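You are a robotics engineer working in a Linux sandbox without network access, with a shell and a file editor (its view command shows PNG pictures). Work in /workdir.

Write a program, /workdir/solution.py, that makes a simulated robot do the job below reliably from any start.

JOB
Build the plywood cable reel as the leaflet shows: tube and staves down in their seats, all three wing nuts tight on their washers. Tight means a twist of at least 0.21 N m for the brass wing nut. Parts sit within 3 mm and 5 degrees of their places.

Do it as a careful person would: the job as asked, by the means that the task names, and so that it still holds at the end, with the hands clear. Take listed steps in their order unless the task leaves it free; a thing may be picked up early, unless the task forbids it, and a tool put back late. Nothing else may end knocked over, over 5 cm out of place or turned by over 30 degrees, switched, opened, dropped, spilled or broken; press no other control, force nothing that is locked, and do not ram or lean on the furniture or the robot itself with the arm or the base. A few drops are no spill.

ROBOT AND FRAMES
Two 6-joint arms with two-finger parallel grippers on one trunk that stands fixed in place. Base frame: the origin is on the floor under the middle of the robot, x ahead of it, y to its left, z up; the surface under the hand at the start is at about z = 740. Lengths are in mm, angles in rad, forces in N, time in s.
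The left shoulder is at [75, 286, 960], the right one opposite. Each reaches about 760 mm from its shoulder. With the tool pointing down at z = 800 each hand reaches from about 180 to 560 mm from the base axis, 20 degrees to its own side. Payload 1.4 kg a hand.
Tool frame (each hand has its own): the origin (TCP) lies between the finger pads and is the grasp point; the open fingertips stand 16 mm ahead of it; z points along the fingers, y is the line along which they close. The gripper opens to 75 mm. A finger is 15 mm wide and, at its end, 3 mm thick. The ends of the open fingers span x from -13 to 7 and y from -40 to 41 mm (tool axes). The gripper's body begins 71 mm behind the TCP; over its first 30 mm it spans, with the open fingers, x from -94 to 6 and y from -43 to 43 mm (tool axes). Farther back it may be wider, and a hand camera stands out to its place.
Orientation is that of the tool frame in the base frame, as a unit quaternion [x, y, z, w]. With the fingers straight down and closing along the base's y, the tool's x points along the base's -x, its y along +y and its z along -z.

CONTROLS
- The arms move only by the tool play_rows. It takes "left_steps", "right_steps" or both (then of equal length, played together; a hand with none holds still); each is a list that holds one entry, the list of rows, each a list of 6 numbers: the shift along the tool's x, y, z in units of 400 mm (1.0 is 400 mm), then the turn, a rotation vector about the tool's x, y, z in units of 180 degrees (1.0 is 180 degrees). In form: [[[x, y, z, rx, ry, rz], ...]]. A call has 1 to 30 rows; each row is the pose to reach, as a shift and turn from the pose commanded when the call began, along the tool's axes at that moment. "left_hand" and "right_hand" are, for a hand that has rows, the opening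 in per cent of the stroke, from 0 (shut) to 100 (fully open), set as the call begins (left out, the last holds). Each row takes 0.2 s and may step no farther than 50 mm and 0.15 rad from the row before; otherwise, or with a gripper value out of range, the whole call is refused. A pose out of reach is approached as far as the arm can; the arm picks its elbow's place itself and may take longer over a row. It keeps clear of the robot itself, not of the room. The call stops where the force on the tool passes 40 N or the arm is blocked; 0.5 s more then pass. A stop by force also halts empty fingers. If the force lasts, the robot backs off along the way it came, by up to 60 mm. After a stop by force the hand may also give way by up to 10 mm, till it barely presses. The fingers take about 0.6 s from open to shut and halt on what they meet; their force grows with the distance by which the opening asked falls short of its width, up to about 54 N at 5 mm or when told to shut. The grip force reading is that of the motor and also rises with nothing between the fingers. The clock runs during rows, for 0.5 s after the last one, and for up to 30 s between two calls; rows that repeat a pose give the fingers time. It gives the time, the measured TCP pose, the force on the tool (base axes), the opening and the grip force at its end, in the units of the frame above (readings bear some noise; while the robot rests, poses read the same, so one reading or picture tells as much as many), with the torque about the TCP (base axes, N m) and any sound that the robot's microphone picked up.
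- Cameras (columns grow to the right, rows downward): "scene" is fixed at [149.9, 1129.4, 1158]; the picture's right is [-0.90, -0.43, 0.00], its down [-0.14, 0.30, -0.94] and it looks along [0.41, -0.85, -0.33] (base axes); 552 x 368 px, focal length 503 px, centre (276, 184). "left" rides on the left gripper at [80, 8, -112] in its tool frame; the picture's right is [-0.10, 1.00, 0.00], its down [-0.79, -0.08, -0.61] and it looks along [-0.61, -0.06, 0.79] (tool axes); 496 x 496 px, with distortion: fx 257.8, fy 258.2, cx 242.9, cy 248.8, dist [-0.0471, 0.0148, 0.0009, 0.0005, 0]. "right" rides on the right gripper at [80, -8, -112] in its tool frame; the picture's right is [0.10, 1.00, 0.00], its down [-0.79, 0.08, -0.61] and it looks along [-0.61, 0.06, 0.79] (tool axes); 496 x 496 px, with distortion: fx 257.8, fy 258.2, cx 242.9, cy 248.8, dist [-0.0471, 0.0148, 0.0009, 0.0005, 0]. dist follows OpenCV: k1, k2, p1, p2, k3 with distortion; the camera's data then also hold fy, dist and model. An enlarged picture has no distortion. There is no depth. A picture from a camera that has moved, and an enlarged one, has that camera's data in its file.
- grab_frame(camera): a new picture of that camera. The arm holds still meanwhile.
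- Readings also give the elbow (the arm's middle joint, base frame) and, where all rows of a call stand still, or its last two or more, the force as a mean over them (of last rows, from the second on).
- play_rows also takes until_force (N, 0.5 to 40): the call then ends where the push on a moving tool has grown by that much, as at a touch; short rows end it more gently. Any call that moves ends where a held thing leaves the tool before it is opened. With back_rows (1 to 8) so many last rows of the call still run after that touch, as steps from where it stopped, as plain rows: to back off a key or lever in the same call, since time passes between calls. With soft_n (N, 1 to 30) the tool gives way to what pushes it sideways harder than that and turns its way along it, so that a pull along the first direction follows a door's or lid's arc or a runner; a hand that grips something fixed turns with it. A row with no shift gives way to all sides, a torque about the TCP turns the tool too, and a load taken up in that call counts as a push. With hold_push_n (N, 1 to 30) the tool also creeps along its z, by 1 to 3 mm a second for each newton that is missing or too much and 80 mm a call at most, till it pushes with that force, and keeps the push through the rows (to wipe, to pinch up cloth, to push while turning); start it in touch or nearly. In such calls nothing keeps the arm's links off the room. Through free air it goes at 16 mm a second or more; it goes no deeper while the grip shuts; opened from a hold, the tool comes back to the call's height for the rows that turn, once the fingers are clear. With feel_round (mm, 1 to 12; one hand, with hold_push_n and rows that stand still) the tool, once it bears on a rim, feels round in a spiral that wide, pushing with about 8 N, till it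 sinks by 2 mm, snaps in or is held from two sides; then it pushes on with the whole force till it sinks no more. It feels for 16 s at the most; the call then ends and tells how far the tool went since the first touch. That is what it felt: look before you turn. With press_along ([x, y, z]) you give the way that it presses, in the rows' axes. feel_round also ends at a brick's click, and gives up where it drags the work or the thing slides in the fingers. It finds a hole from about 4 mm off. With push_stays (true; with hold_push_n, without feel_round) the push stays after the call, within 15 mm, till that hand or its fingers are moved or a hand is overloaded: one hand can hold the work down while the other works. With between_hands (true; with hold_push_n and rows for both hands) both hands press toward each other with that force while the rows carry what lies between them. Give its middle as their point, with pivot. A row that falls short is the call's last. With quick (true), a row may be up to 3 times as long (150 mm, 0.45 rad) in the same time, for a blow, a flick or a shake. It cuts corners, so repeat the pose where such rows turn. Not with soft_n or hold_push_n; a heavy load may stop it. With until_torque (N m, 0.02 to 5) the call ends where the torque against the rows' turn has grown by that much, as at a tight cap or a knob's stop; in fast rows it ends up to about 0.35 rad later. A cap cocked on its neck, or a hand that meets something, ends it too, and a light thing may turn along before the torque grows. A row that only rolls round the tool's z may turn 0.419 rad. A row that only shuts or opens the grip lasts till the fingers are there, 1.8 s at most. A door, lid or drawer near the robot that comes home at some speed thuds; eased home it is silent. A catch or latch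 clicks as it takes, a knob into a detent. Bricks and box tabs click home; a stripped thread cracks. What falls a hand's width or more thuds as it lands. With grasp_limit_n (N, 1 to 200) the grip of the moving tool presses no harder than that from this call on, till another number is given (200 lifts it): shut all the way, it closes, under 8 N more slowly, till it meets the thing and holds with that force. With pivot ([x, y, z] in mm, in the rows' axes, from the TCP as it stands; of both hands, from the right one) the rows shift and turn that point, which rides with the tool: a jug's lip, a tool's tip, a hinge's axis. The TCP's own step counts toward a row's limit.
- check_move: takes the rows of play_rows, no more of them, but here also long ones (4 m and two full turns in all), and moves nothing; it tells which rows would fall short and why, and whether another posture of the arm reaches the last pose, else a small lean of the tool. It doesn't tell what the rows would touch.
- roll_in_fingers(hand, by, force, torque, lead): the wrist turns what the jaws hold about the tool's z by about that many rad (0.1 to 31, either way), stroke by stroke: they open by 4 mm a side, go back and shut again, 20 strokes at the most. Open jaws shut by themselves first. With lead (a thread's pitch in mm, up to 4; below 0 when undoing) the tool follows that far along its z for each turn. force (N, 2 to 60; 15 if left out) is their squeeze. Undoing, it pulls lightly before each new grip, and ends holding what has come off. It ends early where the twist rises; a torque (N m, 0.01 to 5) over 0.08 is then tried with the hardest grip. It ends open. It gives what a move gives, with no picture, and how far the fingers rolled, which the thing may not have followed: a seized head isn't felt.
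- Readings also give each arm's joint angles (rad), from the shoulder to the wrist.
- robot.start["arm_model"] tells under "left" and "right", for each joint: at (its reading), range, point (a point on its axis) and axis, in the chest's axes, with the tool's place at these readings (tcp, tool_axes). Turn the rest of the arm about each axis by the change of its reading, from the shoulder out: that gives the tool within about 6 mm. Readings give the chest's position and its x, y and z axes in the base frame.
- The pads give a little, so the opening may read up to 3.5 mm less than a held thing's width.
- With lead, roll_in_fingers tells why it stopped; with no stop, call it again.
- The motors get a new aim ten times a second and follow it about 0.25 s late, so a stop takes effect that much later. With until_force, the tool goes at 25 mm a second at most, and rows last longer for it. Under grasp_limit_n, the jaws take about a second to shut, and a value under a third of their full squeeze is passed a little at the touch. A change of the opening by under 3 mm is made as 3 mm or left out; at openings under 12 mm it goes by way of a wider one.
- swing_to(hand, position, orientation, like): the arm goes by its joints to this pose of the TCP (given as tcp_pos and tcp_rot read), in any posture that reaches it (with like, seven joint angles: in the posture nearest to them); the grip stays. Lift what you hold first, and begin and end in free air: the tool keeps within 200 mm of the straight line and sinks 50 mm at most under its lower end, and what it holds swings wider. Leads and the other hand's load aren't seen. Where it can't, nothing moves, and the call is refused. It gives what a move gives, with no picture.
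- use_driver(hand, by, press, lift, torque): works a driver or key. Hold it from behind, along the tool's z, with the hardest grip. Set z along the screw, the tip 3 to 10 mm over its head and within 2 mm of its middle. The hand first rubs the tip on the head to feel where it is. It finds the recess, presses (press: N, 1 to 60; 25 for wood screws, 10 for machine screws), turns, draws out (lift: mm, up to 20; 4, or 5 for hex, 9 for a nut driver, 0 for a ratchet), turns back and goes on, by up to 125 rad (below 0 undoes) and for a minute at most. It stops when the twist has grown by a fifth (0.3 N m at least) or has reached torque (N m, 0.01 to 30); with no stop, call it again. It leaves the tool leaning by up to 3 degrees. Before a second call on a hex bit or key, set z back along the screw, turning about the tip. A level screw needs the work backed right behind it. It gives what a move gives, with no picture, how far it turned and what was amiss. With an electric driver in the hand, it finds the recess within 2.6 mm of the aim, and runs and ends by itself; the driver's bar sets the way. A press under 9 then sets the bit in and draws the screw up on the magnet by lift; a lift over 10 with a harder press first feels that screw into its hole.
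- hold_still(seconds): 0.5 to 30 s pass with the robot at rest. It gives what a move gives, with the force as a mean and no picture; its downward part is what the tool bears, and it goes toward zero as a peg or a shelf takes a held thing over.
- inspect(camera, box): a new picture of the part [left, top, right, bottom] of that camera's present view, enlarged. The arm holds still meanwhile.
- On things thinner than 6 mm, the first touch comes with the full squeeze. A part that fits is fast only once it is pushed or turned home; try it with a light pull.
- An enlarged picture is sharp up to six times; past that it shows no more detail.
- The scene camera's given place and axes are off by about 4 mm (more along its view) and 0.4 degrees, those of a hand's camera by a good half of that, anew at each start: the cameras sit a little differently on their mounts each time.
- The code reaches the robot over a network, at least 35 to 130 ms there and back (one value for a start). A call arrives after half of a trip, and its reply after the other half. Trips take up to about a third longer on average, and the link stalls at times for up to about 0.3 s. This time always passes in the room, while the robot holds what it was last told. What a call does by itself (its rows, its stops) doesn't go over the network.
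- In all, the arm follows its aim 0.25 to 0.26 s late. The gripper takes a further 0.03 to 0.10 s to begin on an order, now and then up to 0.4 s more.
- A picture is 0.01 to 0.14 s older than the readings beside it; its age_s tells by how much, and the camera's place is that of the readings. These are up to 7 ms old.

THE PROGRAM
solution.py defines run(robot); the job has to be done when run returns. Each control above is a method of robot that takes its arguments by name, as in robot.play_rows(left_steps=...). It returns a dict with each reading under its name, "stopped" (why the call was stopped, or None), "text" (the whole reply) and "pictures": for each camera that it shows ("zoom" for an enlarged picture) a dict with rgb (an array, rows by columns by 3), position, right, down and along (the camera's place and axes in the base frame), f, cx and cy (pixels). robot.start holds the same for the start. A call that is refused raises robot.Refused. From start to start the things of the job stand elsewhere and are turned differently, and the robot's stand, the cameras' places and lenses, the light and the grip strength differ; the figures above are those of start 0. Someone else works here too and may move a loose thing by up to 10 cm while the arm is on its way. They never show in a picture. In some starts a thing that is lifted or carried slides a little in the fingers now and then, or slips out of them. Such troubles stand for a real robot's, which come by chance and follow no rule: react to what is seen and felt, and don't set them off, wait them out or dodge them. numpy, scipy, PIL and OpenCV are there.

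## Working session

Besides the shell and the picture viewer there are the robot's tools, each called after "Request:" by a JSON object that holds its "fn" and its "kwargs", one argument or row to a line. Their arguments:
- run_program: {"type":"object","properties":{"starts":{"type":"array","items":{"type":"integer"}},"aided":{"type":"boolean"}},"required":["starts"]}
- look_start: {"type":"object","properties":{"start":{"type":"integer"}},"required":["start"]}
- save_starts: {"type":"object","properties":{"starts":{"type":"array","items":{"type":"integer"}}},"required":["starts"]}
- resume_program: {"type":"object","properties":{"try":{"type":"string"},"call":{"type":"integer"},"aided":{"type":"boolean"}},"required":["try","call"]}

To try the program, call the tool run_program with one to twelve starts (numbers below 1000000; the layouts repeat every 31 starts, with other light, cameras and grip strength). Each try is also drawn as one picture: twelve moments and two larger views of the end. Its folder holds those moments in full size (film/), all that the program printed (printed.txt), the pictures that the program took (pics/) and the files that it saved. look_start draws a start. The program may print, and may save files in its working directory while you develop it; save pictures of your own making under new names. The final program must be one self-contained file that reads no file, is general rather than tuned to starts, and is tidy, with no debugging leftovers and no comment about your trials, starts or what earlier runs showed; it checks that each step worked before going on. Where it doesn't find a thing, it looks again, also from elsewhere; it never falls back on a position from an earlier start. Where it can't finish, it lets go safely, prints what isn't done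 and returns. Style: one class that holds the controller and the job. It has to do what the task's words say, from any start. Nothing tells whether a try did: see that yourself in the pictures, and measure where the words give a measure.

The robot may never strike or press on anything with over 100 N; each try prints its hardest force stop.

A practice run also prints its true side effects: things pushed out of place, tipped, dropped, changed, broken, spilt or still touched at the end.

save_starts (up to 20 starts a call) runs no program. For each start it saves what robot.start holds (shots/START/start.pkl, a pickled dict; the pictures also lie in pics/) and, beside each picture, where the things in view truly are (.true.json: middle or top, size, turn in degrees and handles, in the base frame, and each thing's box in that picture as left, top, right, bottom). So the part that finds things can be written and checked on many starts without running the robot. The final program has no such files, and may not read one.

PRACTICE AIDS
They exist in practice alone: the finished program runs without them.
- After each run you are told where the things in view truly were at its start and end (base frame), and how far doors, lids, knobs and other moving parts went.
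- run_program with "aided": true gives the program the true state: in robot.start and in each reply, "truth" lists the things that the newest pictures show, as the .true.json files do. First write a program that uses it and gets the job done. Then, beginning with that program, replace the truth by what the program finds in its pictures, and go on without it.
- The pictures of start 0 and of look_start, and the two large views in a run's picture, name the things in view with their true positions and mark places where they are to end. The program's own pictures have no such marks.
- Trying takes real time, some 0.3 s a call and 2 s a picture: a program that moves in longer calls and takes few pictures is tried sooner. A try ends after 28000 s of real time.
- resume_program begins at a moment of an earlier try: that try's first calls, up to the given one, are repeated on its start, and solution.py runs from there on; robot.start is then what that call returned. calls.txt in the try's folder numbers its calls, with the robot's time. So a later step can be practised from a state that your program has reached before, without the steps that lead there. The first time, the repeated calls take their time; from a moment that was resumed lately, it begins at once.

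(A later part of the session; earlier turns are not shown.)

Request:
{"fn": "run_program", "kwargs": {
  "starts": [0,5,12,26]
}}

```text
start 0: the program ran to its end; ended at 15 s after 16 calls; force stops 0; side effects: none; picture: runs/009_start0/film.png
truly, at the start (base frame, mm): bottom flange with tie rods middle [510.0, 158.0, 820.0], turned -94.0 degrees; arbor tube middle [745.0, 306.0, 808.0], turned 45.0 degrees; drum stave middle [379.0, -297.0, 803.0], turned -9.0 degrees; drum stave middle [526.0, -174.0, 803.0], turned -172.0 degrees; drum stave middle [681.0, -246.0, 803.0], turned 61.0 degrees; top flange middle [481.0, 572.0, 764.0], turned 161.0 degrees; hub plate middle [670.0, -81.0, 748.0], turned 108.0 degrees; wide washer middle [450.0, -31.0, 757.0], turned -90.0 degrees; wide washer middle [450.0, -119.0, 757.0], turned -90.0 degrees; brass wing nut middle [318.0, 155.0, 745.0], turned 37.0 degrees; brass wing nut middle [327.0, 25.0, 745.0], turned -46.0 degrees; brass wing nut middle [396.0, -187.0, 745.0], turned -107.0 degrees; hardware board middle [415.0, -75.0, 748.0], turned -90.0 degrees
truly, at the end (base frame, mm): bottom flange with tie rods middle [510.0, 158.0, 820.0], turned -94.0 degrees; arbor tube middle [745.0, 306.0, 808.0], turned 45.0 degrees; drum stave middle [379.0, -297.0, 803.0], turned -9.0 degrees; drum stave middle [526.0, -174.0, 803.0], turned -172.0 degrees; drum stave middle [681.0, -246.0, 803.0], turned 61.0 degrees; top flange middle [481.0, 572.0, 764.0], turned 161.0 degrees; hub plate middle [670.0, -81.0, 748.0], turned 108.0 degrees; wide washer middle [450.0, -75.0, 757.0], turned -90.0 degrees; wide washer middle [450.0, -119.0, 757.0], turned -90.0 degrees; brass wing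 nut middle [318.0, 155.0, 745.0], turned 37.0 degrees; brass wing nut middle [327.0, 25.0, 745.0], turned -46.0 degrees; brass wing nut middle [396.0, -187.0, 745.0], turned -107.0 degrees; flange rest middle [478.0, 484.0, 752.0], turned -103.0 degrees; hardware board middle [415.0, -75.0, 748.0], turned -90.0 degrees
left [[-0.63 -3.01 -1.49 -0.99 -1.1  -2.92]
 [ 5.03  0.58 -0.12 12.37  8.11  9.86]]
right [[ 0.18 -4.33  2.23 -8.41  1.95  1.59]
 [ 4.92  3.13  8.27 16.76  7.37 10.75]]

start 5: the program ran to its end; ended at 15 s after 16 calls; force stops 0; side effects: none; picture: runs/009_start5/film.png
truly, at the start (base frame, mm): bottom flange with tie rods middle [507.0, 196.0, 820.0], turned 92.0 degrees; arbor tube middle [617.0, 435.0, 808.0], turned 78.0 degrees; drum stave middle [399.0, -207.0, 803.0], turned 23.0 degrees; drum stave middle [488.0, -177.0, 803.0], turned 6.0 degrees; drum stave middle [615.0, -236.0, 803.0], turned 61.0 degrees; top flange middle [446.0, 535.0, 768.0], turned -91.0 degrees; hub plate middle [612.0, -39.0, 748.0], turned -94.0 degrees; wide washer middle [431.0, 12.0, 757.0], turned -92.0 degrees; wide washer middle [430.0, -32.0, 757.0], turned -92.0 degrees; wide washer middle [428.0, -76.0, 757.0], turned -92.0 degrees; brass wing nut middle [296.0, -185.0, 745.0], turned 68.0 degrees; brass wing nut middle [320.0, -227.0, 745.0], turned 176.0 degrees; brass wing nut middle [550.0, -132.0, 745.0], turned -138.0 degrees; hardware board middle [395.0, -30.0, 748.0], turned -92.0 degrees
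truly, at the end (base frame, mm): bottom flange with tie rods middle [507.0, 196.0, 820.0], turned 92.0 degrees; arbor tube middle [617.0, 435.0, 808.0], turned 78.0 degrees; drum stave middle [399.0, -207.0, 803.0], turned 23.0 degrees; drum stave middle [488.0, -177.0, 803.0], turned 6.0 degrees; drum stave middle [615.0, -236.0, 803.0], turned 61.0 degrees; top flange middle [446.0, 535.0, 768.0], turned -91.0 degrees; hub plate middle [612.0, -39.0, 748.0], turned -94.0 degrees; wide washer middle [428.0, -76.0, 757.0], turned -92.0 degrees; brass wing nut middle [320.0, -227.0, 745.0], turned 176.0 degrees; flange rest middle [446.0, 535.0, 752.0], turned -91.0 degrees; hardware board middle [395.0, -30.0, 748.0], turned -92.0 degrees
left [[-0.59 -1.8  -5.06 -1.24 -0.54 -0.85]
 [ 5.85  3.9   5.02 13.14 10.41 10.56]]
right [[-0.31 -0.71 -5.44 -1.96  0.43  0.8 ]
 [ 2.54  4.65  7.88 12.07  8.75  9.38]]

start 12: the program ran to its end; ended at 15 s after 16 calls; force stops 0; side effects: none; picture: runs/009_start12/film.png
truly, at the start (base frame, mm): bottom flange with tie rods middle [550.0, -3.0, 820.0], turned 3.0 degrees; arbor tube middle [645.0, 195.0, 808.0], turned 111.0 degrees; drum stave middle [262.0, -182.0, 803.0], turned -179.0 degrees; drum stave middle [453.0, -390.0, 803.0], turned 8.0 degrees; drum stave middle [703.0, -313.0, 803.0], turned -83.0 degrees; top flange middle [406.0, 342.0, 764.0], turned -34.0 degrees; hub plate middle [560.0, -225.0, 748.0], turned -90.0 degrees; wide washer middle [400.0, -181.0, 757.0], turned -90.0 degrees; wide washer middle [400.0, -225.0, 757.0], turned -90.0 degrees; wide washer middle [400.0, -269.0, 757.0], turned -90.0 degrees; brass wing nut middle [331.0, -303.0, 746.0], turned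 119.0 degrees; brass wing nut middle [331.0, -96.0, 745.0], turned 111.0 degrees; brass wing nut middle [458.0, -273.0, 745.0], turned -36.0 degrees; hardware board middle [365.0, -225.0, 748.0], turned -90.0 degrees; flange rest middle [372.0, 263.0, 752.0], turned -97.0 degrees
truly, at the end (base frame, mm): bottom flange with tie rods middle [550.0, -3.0, 820.0], turned 3.0 degrees; arbor tube middle [645.0, 195.0, 808.0], turned 111.0 degrees; drum stave middle [262.0, -182.0, 803.0], turned -179.0 degrees; drum stave middle [453.0, -390.0, 803.0], turned 8.0 degrees; drum stave middle [703.0, -313.0, 803.0], turned -83.0 degrees; top flange middle [406.0, 342.0, 764.0], turned -34.0 degrees; hub plate middle [560.0, -225.0, 748.0], turned -90.0 degrees; wide washer middle [400.0, -181.0, 757.0], turned -90.0 degrees; wide washer middle [400.0, -225.0, 757.0], turned -90.0 degrees; wide washer middle [400.0, -269.0, 757.0], turned -90.0 degrees; brass wing nut middle [331.0, -303.0, 746.0], turned 119.0 degrees; brass wing nut middle [331.0, -96.0, 745.0], turned 111.0 degrees; brass wing nut middle [458.0, -273.0, 745.0], turned -36.0 degrees; hardware board middle [365.0, -225.0, 748.0], turned -90.0 degrees; flange rest middle [372.0, 263.0, 752.0], turned -97.0 degrees
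left [[ 1.03 -5.75  1.8  -3.37 -1.91 -0.32]
 [ 5.51  2.21  4.67 13.26  8.15 11.39]]
right [[-1.23  2.61 -9.58  0.62  8.21  0.94]
 [ 3.78  1.09  6.36 16.02  4.94  9.34]]

start 26: the program ran to its end; ended at 15 s after 16 calls; force stops 0; side effects: none; picture: runs/009_start26/film.png
truly, at the start (base frame, mm): bottom flange with tie rods middle [391.0, 218.0, 820.0], turned -94.0 degrees; arbor tube middle [632.0, 237.0, 808.0], turned -10.0 degrees; drum stave middle [284.0, -225.0, 803.0], turned 42.0 degrees; drum stave middle [386.0, -182.0, 803.0], turned 0.0 degrees; drum stave middle [590.0, -233.0, 803.0], turned -123.0 degrees; top flange middle [459.0, 599.0, 768.0], turned -167.0 degrees; hub plate middle [509.0, -25.0, 748.0], turned -91.0 degrees; wide washer middle [325.0, 27.0, 757.0], turned -78.0 degrees; wide washer middle [334.0, -16.0, 757.0], turned -78.0 degrees; wide washer middle [343.0, -59.0, 757.0], turned -78.0 degrees; brass wing nut middle [442.0, -213.0, 745.0], turned 172.0 degrees; brass wing nut middle [410.0, -43.0, 745.0], turned 156.0 degrees; brass wing nut middle [464.0, -143.0, 745.0], turned -25.0 degrees; hardware board middle [300.0, -23.0, 748.0], turned -78.0 degrees; flange rest middle [480.0, 547.0, 752.0], turned -64.0 degrees
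truly, at the end (base frame, mm): bottom flange with tie rods middle [391.0, 218.0, 820.0], turned -94.0 degrees; arbor tube middle [632.0, 237.0, 808.0], turned -10.0 degrees; drum stave middle [284.0, -225.0, 803.0], turned 42.0 degrees; drum stave middle [386.0, -182.0, 803.0], turned 0.0 degrees; drum stave middle [590.0, -233.0, 803.0], turned -123.0 degrees; top flange middle [459.0, 599.0, 768.0], turned -167.0 degrees; hub plate middle [509.0, -25.0, 748.0], turned -91.0 degrees; brass wing nut middle [442.0, -213.0, 745.0], turned 172.0 degrees; brass wing nut middle [410.0, -43.0, 745.0], turned 156.0 degrees; brass wing nut middle [464.0, -143.0, 745.0], turned -25.0 degrees; flange rest middle [480.0, 547.0, 752.0], turned -64.0 degrees; hardware board middle [300.0, -23.0, 748.0], turned -78.0 degrees
left [[-1.35 -5.33 -0.05 -0.79 -3.58 -0.02]
 [ 5.73  2.47  1.95 14.51 10.15 11.61]]
right [[-1.96 -6.84  0.38 -2.81  3.21  1.07]
 [ 3.1   6.9  12.58 14.73  7.66 13.83]]
```

```bash
cd /workdir; ls; wc -l src/*.py dev/*.py; cat build.sh
```

```text
build.sh
dev
kin0.py
pics
runs
shots
solution.py
src
start0
v
  166 src/a_geo.py
  217 src/b_shapes.py
  188 src/c_vision.py
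  156 src/d_estimate.py
  232 src/e_look.py
  105 src/f_move.py
   11 src/g_plan.py
   14 src/h_job.py
   72 src/z_dev.py
   13 dev/an1.py
   25 dev/an2.py
   39 dev/an3.py
   43 dev/an4.py
   20 dev/an5.py
   10 dev/an6.py
   94 dev/base.py
   44 dev/dims.py
   23 dev/e1.py
   32 dev/e2.py
   27 dev/e3.py
   35 dev/e4.py
   29 dev/g1.py
   21 dev/g2.py
   18 dev/mont.py
   19 dev/shp.py
    7 dev/t_survey.py
   66 dev/vis.py
 1726 total
#!/bin/bash
# build.sh [test file]  -> dev solution.py ; build.sh final -> clean solution.py
cd /workdir
if [ "$1" = final ]; then cat src/[a-y]_*.py > solution.py; else cat src/[a-y]_*.py src/z_dev.py $1 > solution.py; fi
python3 -c "import ast;ast.parse(open('solution.py').read())" && wc -l solution.py
```

```bash
cd /workdir; cat src/a_geo.py src/b_shapes.py
```

```text
"""Builds the plywood cable reel: tube, staves, top flange, hub plate, washers and wing nuts.

Lengths are in mm and angles in rad. A pose is a 4 x 4 matrix, a twist is a shift followed by a rotation vector.
"""
from types import SimpleNamespace

import cv2
import numpy as np
from scipy import ndimage
from scipy.spatial import ConvexHull, cKDTree
from scipy.spatial.transform import Rotation

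PI = np.pi
EYE = np.eye(4)
UP = np.array([0.0, 0.0, 1.0])
THIRDS = np.arange(3) * 2 * PI / 3
TABLE = 740.0


# ---------------------------------------------------------------- rigid motions

def twist(x):
    """The pose, or array of poses, of one twist or an array of twists."""
    x = np.asarray(x, float)
    T = np.zeros(x.shape[:-1] + (4, 4))
    T[..., :3, :3] = Rotation.from_rotvec(x[..., 3:].reshape(-1, 3)).as_matrix().reshape(x.shape[:-1] + (3, 3))
    T[..., :3, 3] = x[..., :3]
    T[..., 3, 3] = 1
    return T


def untwist(T):
    turn = Rotation.from_matrix(T[..., :3, :3].reshape(-1, 3, 3)).as_rotvec().reshape(T.shape[:-2] + (3,))
    return np.concatenate([T[..., :3, 3], turn], -1)


def shift(x=0.0, y=0.0, z=0.0):
    T = np.tile(EYE, np.broadcast(x, y, z).shape + (1, 1))
    T[..., 0, 3], T[..., 1, 3], T[..., 2, 3] = x, y, z
    return T


def turn(axis, angle):
    """Rotation about the axis "x", "y" or "z"."""
    i, j = {"x": (1, 2), "y": (2, 0), "z": (0, 1)}[axis]
    T = np.tile(EYE, np.shape(angle) + (1, 1))
    T[..., i, i] = T[..., j, j] = np.cos(angle)
    T[..., j, i] = np.sin(angle)
    T[..., i, j] = -T[..., j, i]
    return T


def invert(T):
    inverse = np.zeros_like(T)
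    inverse[..., :3, :3] = np.swapaxes(T[..., :3, :3], -1, -2)
    inverse[..., :3, 3:] = -inverse[..., :3, :3] @ T[..., :3, 3:]
    inverse[..., 3, 3] = 1
    return inverse


def carry(T, points):
    """The points (n x 3) as seen from outside the pose or poses T."""
    return points @ np.swapaxes(T[..., :3, :3], -1, -2) + T[..., None, :3, 3]


def spot(T, point):
    return T[..., :3, :3] @ point + T[..., :3, 3]


def adjoint(T):
    R = T[:3, :3]
    return np.block([[R, np.cross(np.eye(3), T[:3, 3]) @ R], [np.zeros((3, 3)), R]])


def norm(v):
    return np.linalg.norm(v, axis=-1)


def unit(v):
    return v / (norm(v)[..., None] + 1e-12)


def dot(a, b):
    return (a * b).sum(-1)


def polar(radius, angle, z=0.0):
    return np.stack(np.broadcast_arrays(radius * np.cos(angle), radius * np.sin(angle), z), -1)


def wrap(angle, period=2 * PI):
    return (angle + period / 2) % period - period / 2


# ---------------------------------------------------------------- the arm
# Joints: base yaw, shoulder, elbow, wrist pitch, wrist yaw, roll; signed so that both arms share one model.

SIDE = {"left": 1, "right": -1}
LOWEST = np.array([-2.0, -1.536, -1.12, -1.536, -1.536, -2.059])
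HIGHEST = np.array([2.0, 2.059, 1.483, 1.536, 1.536, 2.059])
STIFFNESS = np.array([80.0, 80.0, 80.0, 10.0, 10.0, 10.0])
JOINT_AXES = "zyyyzx"
LINKS = [shift(), shift(20), shift(0, 0, 264), shift(245, 0, 60), shift(74), shift()]
FLANGE_TO_TOOL = shift(166.3, 0, -44) @ turn("y", PI / 2)
LINK_MASSES = [0.15, 1.3, 1.0, 0.45, 0.4, 0.6]
LINK_CENTRES = np.array([[0, 0, -10], [0, 0, 132], [125, 0, 53], [55, 0, 16], [1, 0, 0], [71, 0, -4.0]])


def arm_frames(q):
    """The poses of the six links and of the tool over the arm's base."""
    frames, T = [], EYE
    for i in range(6):
        T = T @ LINKS[i] @ turn(JOINT_AXES[i], q[..., i])
        frames.append(T)
    return frames + [T @ FLANGE_TO_TOOL]


def arm_screws(q):
    """The twist of the tool, in its own axes, for a unit turn of each joint (6 x 6)."""
    frames = arm_frames(q)
    seen = invert(frames[6]) @ np.array(frames[:6])
    axes = np.array([T[:3, "xyz".index(a)] for T, a in zip(seen, JOINT_AXES)])
    return np.vstack([np.cross(seen[:, :3, 3], axes).T, axes.T])


def arm_joints(T):
    """The joints that put the tool at T over the arm's base; NaN out of reach."""
    wrist = T[..., :3, 3] - 166.3 * T[..., :3, 2] - 44 * T[..., :3, 0]
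    base = np.arctan2(wrist[..., 1], wrist[..., 0])
    T = turn("z", -base) @ T
    yaw = np.arcsin(np.clip(T[..., 1, 2], -1, 1))
    pitch = wrap(np.arctan2(-T[..., 2, 2], T[..., 0, 2]) - PI / 3) + PI / 3
    out = np.hypot(wrist[..., 0], wrist[..., 1]) - 20 - 74 * np.cos(pitch)
    height = wrist[..., 2] + 74 * np.sin(pitch)
    span = np.hypot(out, height)
    cosine = (264 ** 2 + span ** 2 - 245 ** 2 - 60 ** 2) / (2 * 264 * span)
    shoulder = np.arctan2(out, height) - np.arccos(np.where(np.abs(cosine) < 1, cosine, np.nan))
    forearm = np.arctan2(264 * np.cos(shoulder) - height, out - 264 * np.sin(shoulder)) + np.arctan2(60, 245)
    T = turn("z", -yaw) @ turn("y", -pitch) @ T
    roll = np.arctan2(T[..., 1, 0], -T[..., 2, 0])
    return np.stack([base, shoulder, wrap(forearm - shoulder), wrap(pitch - forearm), yaw, roll], -1)


def joint_slack(q):
    """How far the nearest joint is from its end; negative out of reach."""
    return np.nan_to_num(np.minimum(q - LOWEST, HIGHEST - q).min(-1), nan=-1.0)


def weight_torques(q, mass=0.0, centre=np.zeros(3)):
    """The joint torques (N m) that the arm's own weight exerts, and those of a mass at a point of the tool."""
    frames = arm_frames(q)
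    places = [spot(T, c) for T, c in zip(frames, LINK_CENTRES)]
    load = spot(frames[6], centre)
    own, carried = [], []
    for i, name in enumerate(JOINT_AXES):
        origin, lever = frames[i][..., :3, 3], np.cross(frames[i][..., :3, "xyz".index(name)], UP) * 9.81e-3
        own.append(sum(m * dot(p - origin, lever) for m, p in zip(LINK_MASSES[i:], places[i:])))
        carried.append(mass * dot(load - origin, lever))
    return np.stack(own, -1), np.stack(carried, -1)


def pointing(position, heading, lean=0.0, roll=0.0):
    """The tool pointing down, leaning outward in the direction heading, and rolled about its own z."""
    return shift(*position) @ turn("z", heading) @ turn("y", PI - lean) @ turn("z", roll)


# ---------------------------------------------------------------- solids
# A solid has a signed distance and edge samples: rows of place, tangent and the normals of the two faces.
# A shape's edges have a fifth row, with the widths of those faces.

def ring(inner, outer, low, high, at=(0, 0, 0), heading=0.0, half=PI, cut=False):
    """An upright disc, ring or sector of a ring; with cut, one that is taken out of what came before it."""
    frame = shift(*at) @ turn("z", heading)
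    beyond = 0.3 if cut else 0.0

    def distance(p):
        x, y = p[..., 0] - at[0], p[..., 1] - at[1]
        radius = np.hypot(x, y)
        side = np.maximum(radius - outer, inner - radius) if inner else radius - outer
        if half < PI:
            along, across = x * frame[0, 0] + y * frame[1, 0], np.abs(y * frame[0, 0] - x * frame[1, 0])
            side = np.maximum(side, across * np.cos(half) - along * np.sin(half))
        end = np.abs(p[..., 2] - (low + high) / 2) - (high - low) / 2 - beyond
        return np.minimum(np.maximum(side, end), 0) + np.hypot(np.maximum(side, 0), np.maximum(end, 0))

    def edges(step):
        rows, outward = [], -1 if cut else 1
        for radius, sign in ((outer, outward), (inner, -outward))[:2 if inner else 1]:
            count = max(16, int(2 * half * radius / step))
            for angle in half * ((2 * np.arange(count) + 1) / count - 1):
                out, along = polar(1, angle), polar(1, angle + PI / 2)
                rows += [(radius * out + z * UP, along, sign * out, cap * UP) for z, cap in ((low, -1), (high, 1))]
        if not cut:
            count = max(12, int(2 * half * outer / 5))
            for angle in half * ((2 * np.arange(count) + 1) / count - 1):
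                rows += line(polar(outer, angle, low), polar(outer, angle, high),
                             polar(1, angle - half / count), polar(1, angle + half / count), 1.5 * step)
        for end in (-1, 1) if half < PI and not cut else ():
            face, out = polar(1, end * (half + PI / 2)), polar(1, end * half)
            for radius, sign in ((outer, 1), (inner, -1)):
                rows += line(radius * out + low * UP, radius * out + high * UP, face, sign * out, step)
            for z, cap in ((low, -1), (high, 1)):
                rows += line(inner * out + z * UP, outer * out + z * UP, face, cap * UP, min(step, 2.5))
        rows = np.array(rows) @ frame[:3, :3].T
        rows[:, 0] += at
        return rows

    return SimpleNamespace(distance=distance, edges=edges, cut=cut)


def block(corners):
    """The convex hull of the corners."""
    corners = np.array(corners, float)
    hull = ConvexHull(corners)
    planes = np.unique(hull.equations.round(5), axis=0)

    def edges(step):
        rows = []
        for i, (simplex, neighbours) in enumerate(zip(hull.simplices, hull.neighbors)):
            for k, j in enumerate(neighbours):
                a, b = hull.equations[[i, j], :3]
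                if i < j and a @ b < 0.999:
                    rows += line(*corners[np.delete(simplex, k)], a, b, step)
        return np.array(rows)

    return SimpleNamespace(distance=lambda p: (p @ planes[:, :3].T + planes[:, 3]).max(-1), edges=edges, cut=False)


def box(xs, ys, zs):
    return block([(x, y, z) for x in xs for y in ys for z in zs])


def line(start, end, normal_a, normal_b, step):
    count = max(1, round(norm(end - start) / step))
    return [(start + (end - start) * (i + 0.5) / count, unit(end - start), normal_a, normal_b) for i in range(count)]


def make_shape(solids, step, **traits):
    """Joins solids into the model of a thing, with its true edges and some points inside it."""
    def distance(p):
        result = solids[0].distance(p)
        for solid in solids[1:]:
            result = np.maximum(result, -solid.distance(p)) if solid.cut else np.minimum(result, solid.distance(p))
        return result

    edges = np.vstack([solid.edges(step) for solid in solids])
    place, _, a, b = edges.transpose(1, 0, 2)
    edges = edges[(distance(place + 0.5 * a) > 0.2) & (distance(place + 0.5 * b) > 0.2)
                  & (distance(place - 0.5 * (a + b)) < 0)]
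    place, _, a, b = edges.transpose(1, 0, 2)
    depths = np.arange(0.5, 30, 0.5)[:, None, None]
    widths = [np.cumprod(distance(place - 0.3 * own - depths * other) < 0, 0).sum(0) * 0.5 for own, other in ((a, b), (b, a))]
    edges = np.concatenate([edges, np.c_[widths[0], widths[1], np.zeros(len(edges))][:, None]], 1)
    low, high = place.min(0), place.max(0)
    samples = np.random.default_rng(0).uniform(low - 16, high + 16, (60000, 3))
    depth = distance(samples)
    inside, around = samples[depth < 0], samples[(depth > 7) & (depth < 16)]
    centre = inside.mean(0)
    return SimpleNamespace(distance=distance, edges=edges, low=low, high=high, inside=inside[:60], around=around[:200],
                           centre=centre, radius=norm(place - centre).max(), outline=thin(place, 1.5 * step), **traits)


def thin(points, spacing):
    return points[np.unique(np.floor(points / spacing), axis=0, return_index=True)[1]]


# ---------------------------------------------------------------- the parts

PLY = 12.0
GROOVE = 6.0
ROD_TOP = 147.0
HUB_PLATE = 2.0
ROD_PLACES = polar(48.0, THIRDS + PI / 3)
WOOD, BLUE, BRASS, STEEL = range(4)
TINTS = np.array([[1, 0, -0.5], [-1, 0, 1], [0.5, 0.5, -0.8], [0.2, 0.2, 0.6]])


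def drive_holes():
    return [ring(0, 12.65, -PLY, 0, at, cut=True) for at in polar(105.0, THIRDS)]


def reel_shape():
    """The bottom flange with its rods; the origin is the middle of its upper face."""
    solids = [ring(0, 134, -PLY, 0), *drive_holes(), ring(62.85, 75.05, -GROOVE, 0, cut=True),
              ring(0, 17.2, -GROOVE, 0, cut=True), ring(0, 13.3, -PLY, -GROOVE, cut=True)]
    solids += [ring(0, 2.85, 0, ROD_TOP - 0.4, at) for at in ROD_PLACES]
    return make_shape(solids, 6.0, colour=WOOD, period=2 * PI / 3, mass=0.55, rests=[shift(z=PLY)])


def top_shape():
    solids = [ring(0, 134, -PLY, 0), *drive_holes(), ring(0, 16.45, -PLY, 0, cut=True)]
    solids += [ring(0, 3.6, -PLY, 0, at, cut=True) for at in ROD_PLACES]
    return make_shape(solids, 6.0, colour=WOOD, period=2 * PI / 3, mass=0.45, rests=[shift(z=37), shift(z=PLY)])


def stave_shape():
    """The origin is on the drum's axis, at the stave's foot."""
    return make_shape([ring(64, 74, 0, 126, half=np.radians(57.8))], 5.0, colour=WOOD, period=2 * PI, mass=0.1,
                      rests=[EYE])


def tube_shape():
    return make_shape([ring(12.6, 16, 0, 136)], 4.0, colour=STEEL, period=0, mass=0.06, rests=[EYE])


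def hub_shape():
    solids = [ring(0, 62, 0, HUB_PLATE), ring(0, 17, HUB_PLATE, 16), ring(0, 13.3, 0, 16, cut=True)]
    solids += [ring(0, 3.5, 0, HUB_PLATE, at, cut=True) for at in ROD_PLACES]
    return make_shape(solids, 4.0, colour=BLUE, period=2 * PI / 3, mass=0.1, rests=[EYE])


def washer_shape():
    return make_shape([ring(3.15, 11, 0, 2)], 1.8, colour=STEEL, period=0, mass=0.006, rests=[EYE])


def nut_shape():
    """The origin is the middle of the bearing face; the wings reach along y."""
    wing = [(6.7, 1.8), (13, 5.1), (16.5, 14), (14, 18), (9, 17), (5, 8.5)]
    angles = np.arange(24) * PI / 12
    solids = [block([*polar(7, angles), *polar(5.5, angles, 8.2)]), ring(0, 3.3, 0, 8.2, cut=True)]
    solids += [block([(x, side * y, z) for y, z in wing for x in (-1.25, 1.25)]) for side in (-1, 1)]
    shape = make_shape(solids, 1.3, colour=BRASS, period=2 * PI, mass=0.012)
    shape.rests = [resting(shape, turn("y", np.radians(tilt))) for tilt in (113, 0, 161)]
    return shape


def board_shape():
    solids = [box((-65, 65), (-65, 65), (0, 8))]
    solids += [box((17, 53), (y - 4, y + 4), (8, 16)) for y in (-44, 0, 44)]
    return make_shape(solids, 6.0, colour=None, period=2 * PI, mass=0.2, rests=[EYE])


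def resting(shape, attitude):
    """The attitude, shifted so that the shape lies on z = 0 with its centre over the origin."""
    centre = spot(attitude, shape.centre)
    return shift(-centre[0], -centre[1], -carry(attitude, shape.edges[:, 0])[:, 2].min()) @ attitude


# ---------------------------------------------------------------- the gripper

FINGERTIP = 16.0
FINGER_SECTIONS = [(16, -5.6, 3), (5, -16, 5), (-11, -31, 8.5), (-25, -44, 14), (-38, -58, 19), (-51, -94, 26),
                   (-71, -94, 26)]
CAMERA_PLACE = np.array([79.4, 7.85, -112.3])
CAMERA_AXES = np.array([[-0.0973, -0.7869, -0.6094], [0.9953, -0.0770, -0.0595], [-0.0003, -0.6123, 0.7906]])
ARM_BALLS = [(1, (0, 0, z), 48) for z in (60, 130, 200, 264)] + [(2, (x, 0, 50), 42) for x in (50, 100, 150, 200, 245)]
ARM_BALLS += [(3, (30, 0, 10), 40), (3, (74, 0, 42), 36), (4, (0, 0, 0), 38), (5, (40, 0, 0), 36), (5, (72, 0, 0), 42)]


def camera_mount(hand):
    mirror = np.diag([1, SIDE[hand], 1])
    T = shift(*mirror @ CAMERA_PLACE)
    T[:3, :3] = Rotation.from_matrix(mirror @ CAMERA_AXES @ np.diag([SIDE[hand], 1, 1])).as_matrix()
    return T


def gripper_pieces(opening):
    """The corners of the convex pieces of the gripper, in the tool's frame."""
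    pieces = []
    for side in (-1, 1):
        rims = [[(x, side * (opening / 2 + y), z) for x in (6, back) for y in (0, thickness)]
                for z, back, thickness in FINGER_SECTIONS]
        pieces += [np.array(a + b) for a, b in zip(rims, rims[1:])]
    for xs, ys, zs in (((-94, 6), (-44, 44), (-86, -71)), ((-73, -15), (-29, 29), (-170, -86))):
        pieces.append(np.array([(x, y, z) for x in xs for y in ys for z in zs], float))
    return pieces


def gripper_balls(hand, opening):
    """Balls (x, y, z, radius) that cover the gripper and its camera; they are small near the fingertips."""
    balls = []
    depths, backs, thicknesses = np.array(FINGER_SECTIONS)[::-1].T
    for z in (16, 12, 7, 1, -6, -14, -23, -33, -44, -56, -67):
        back, thickness = np.interp(z, depths, backs), np.interp(z, depths, thicknesses)
        radius = thickness / 2
        count = int((6 - back - thickness) / max(4.0, 0.8 * thickness)) + 2
        for x in np.linspace(6 - radius, back + radius, count):
            balls += [(x, side * (opening / 2 + radius), min(z, FINGERTIP - radius), radius) for side in (-1, 1)]
    balls += [(x, y, -79, 14) for x in np.linspace(-82, -6, 5) for y in (-33, -11, 11, 33)]
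    balls += [(x, 8 * SIDE[hand], -118, 9) for x in (0, 18, 36, 54)] + [(82, 8 * SIDE[hand], -118, 16)]
    return np.array(balls)
```

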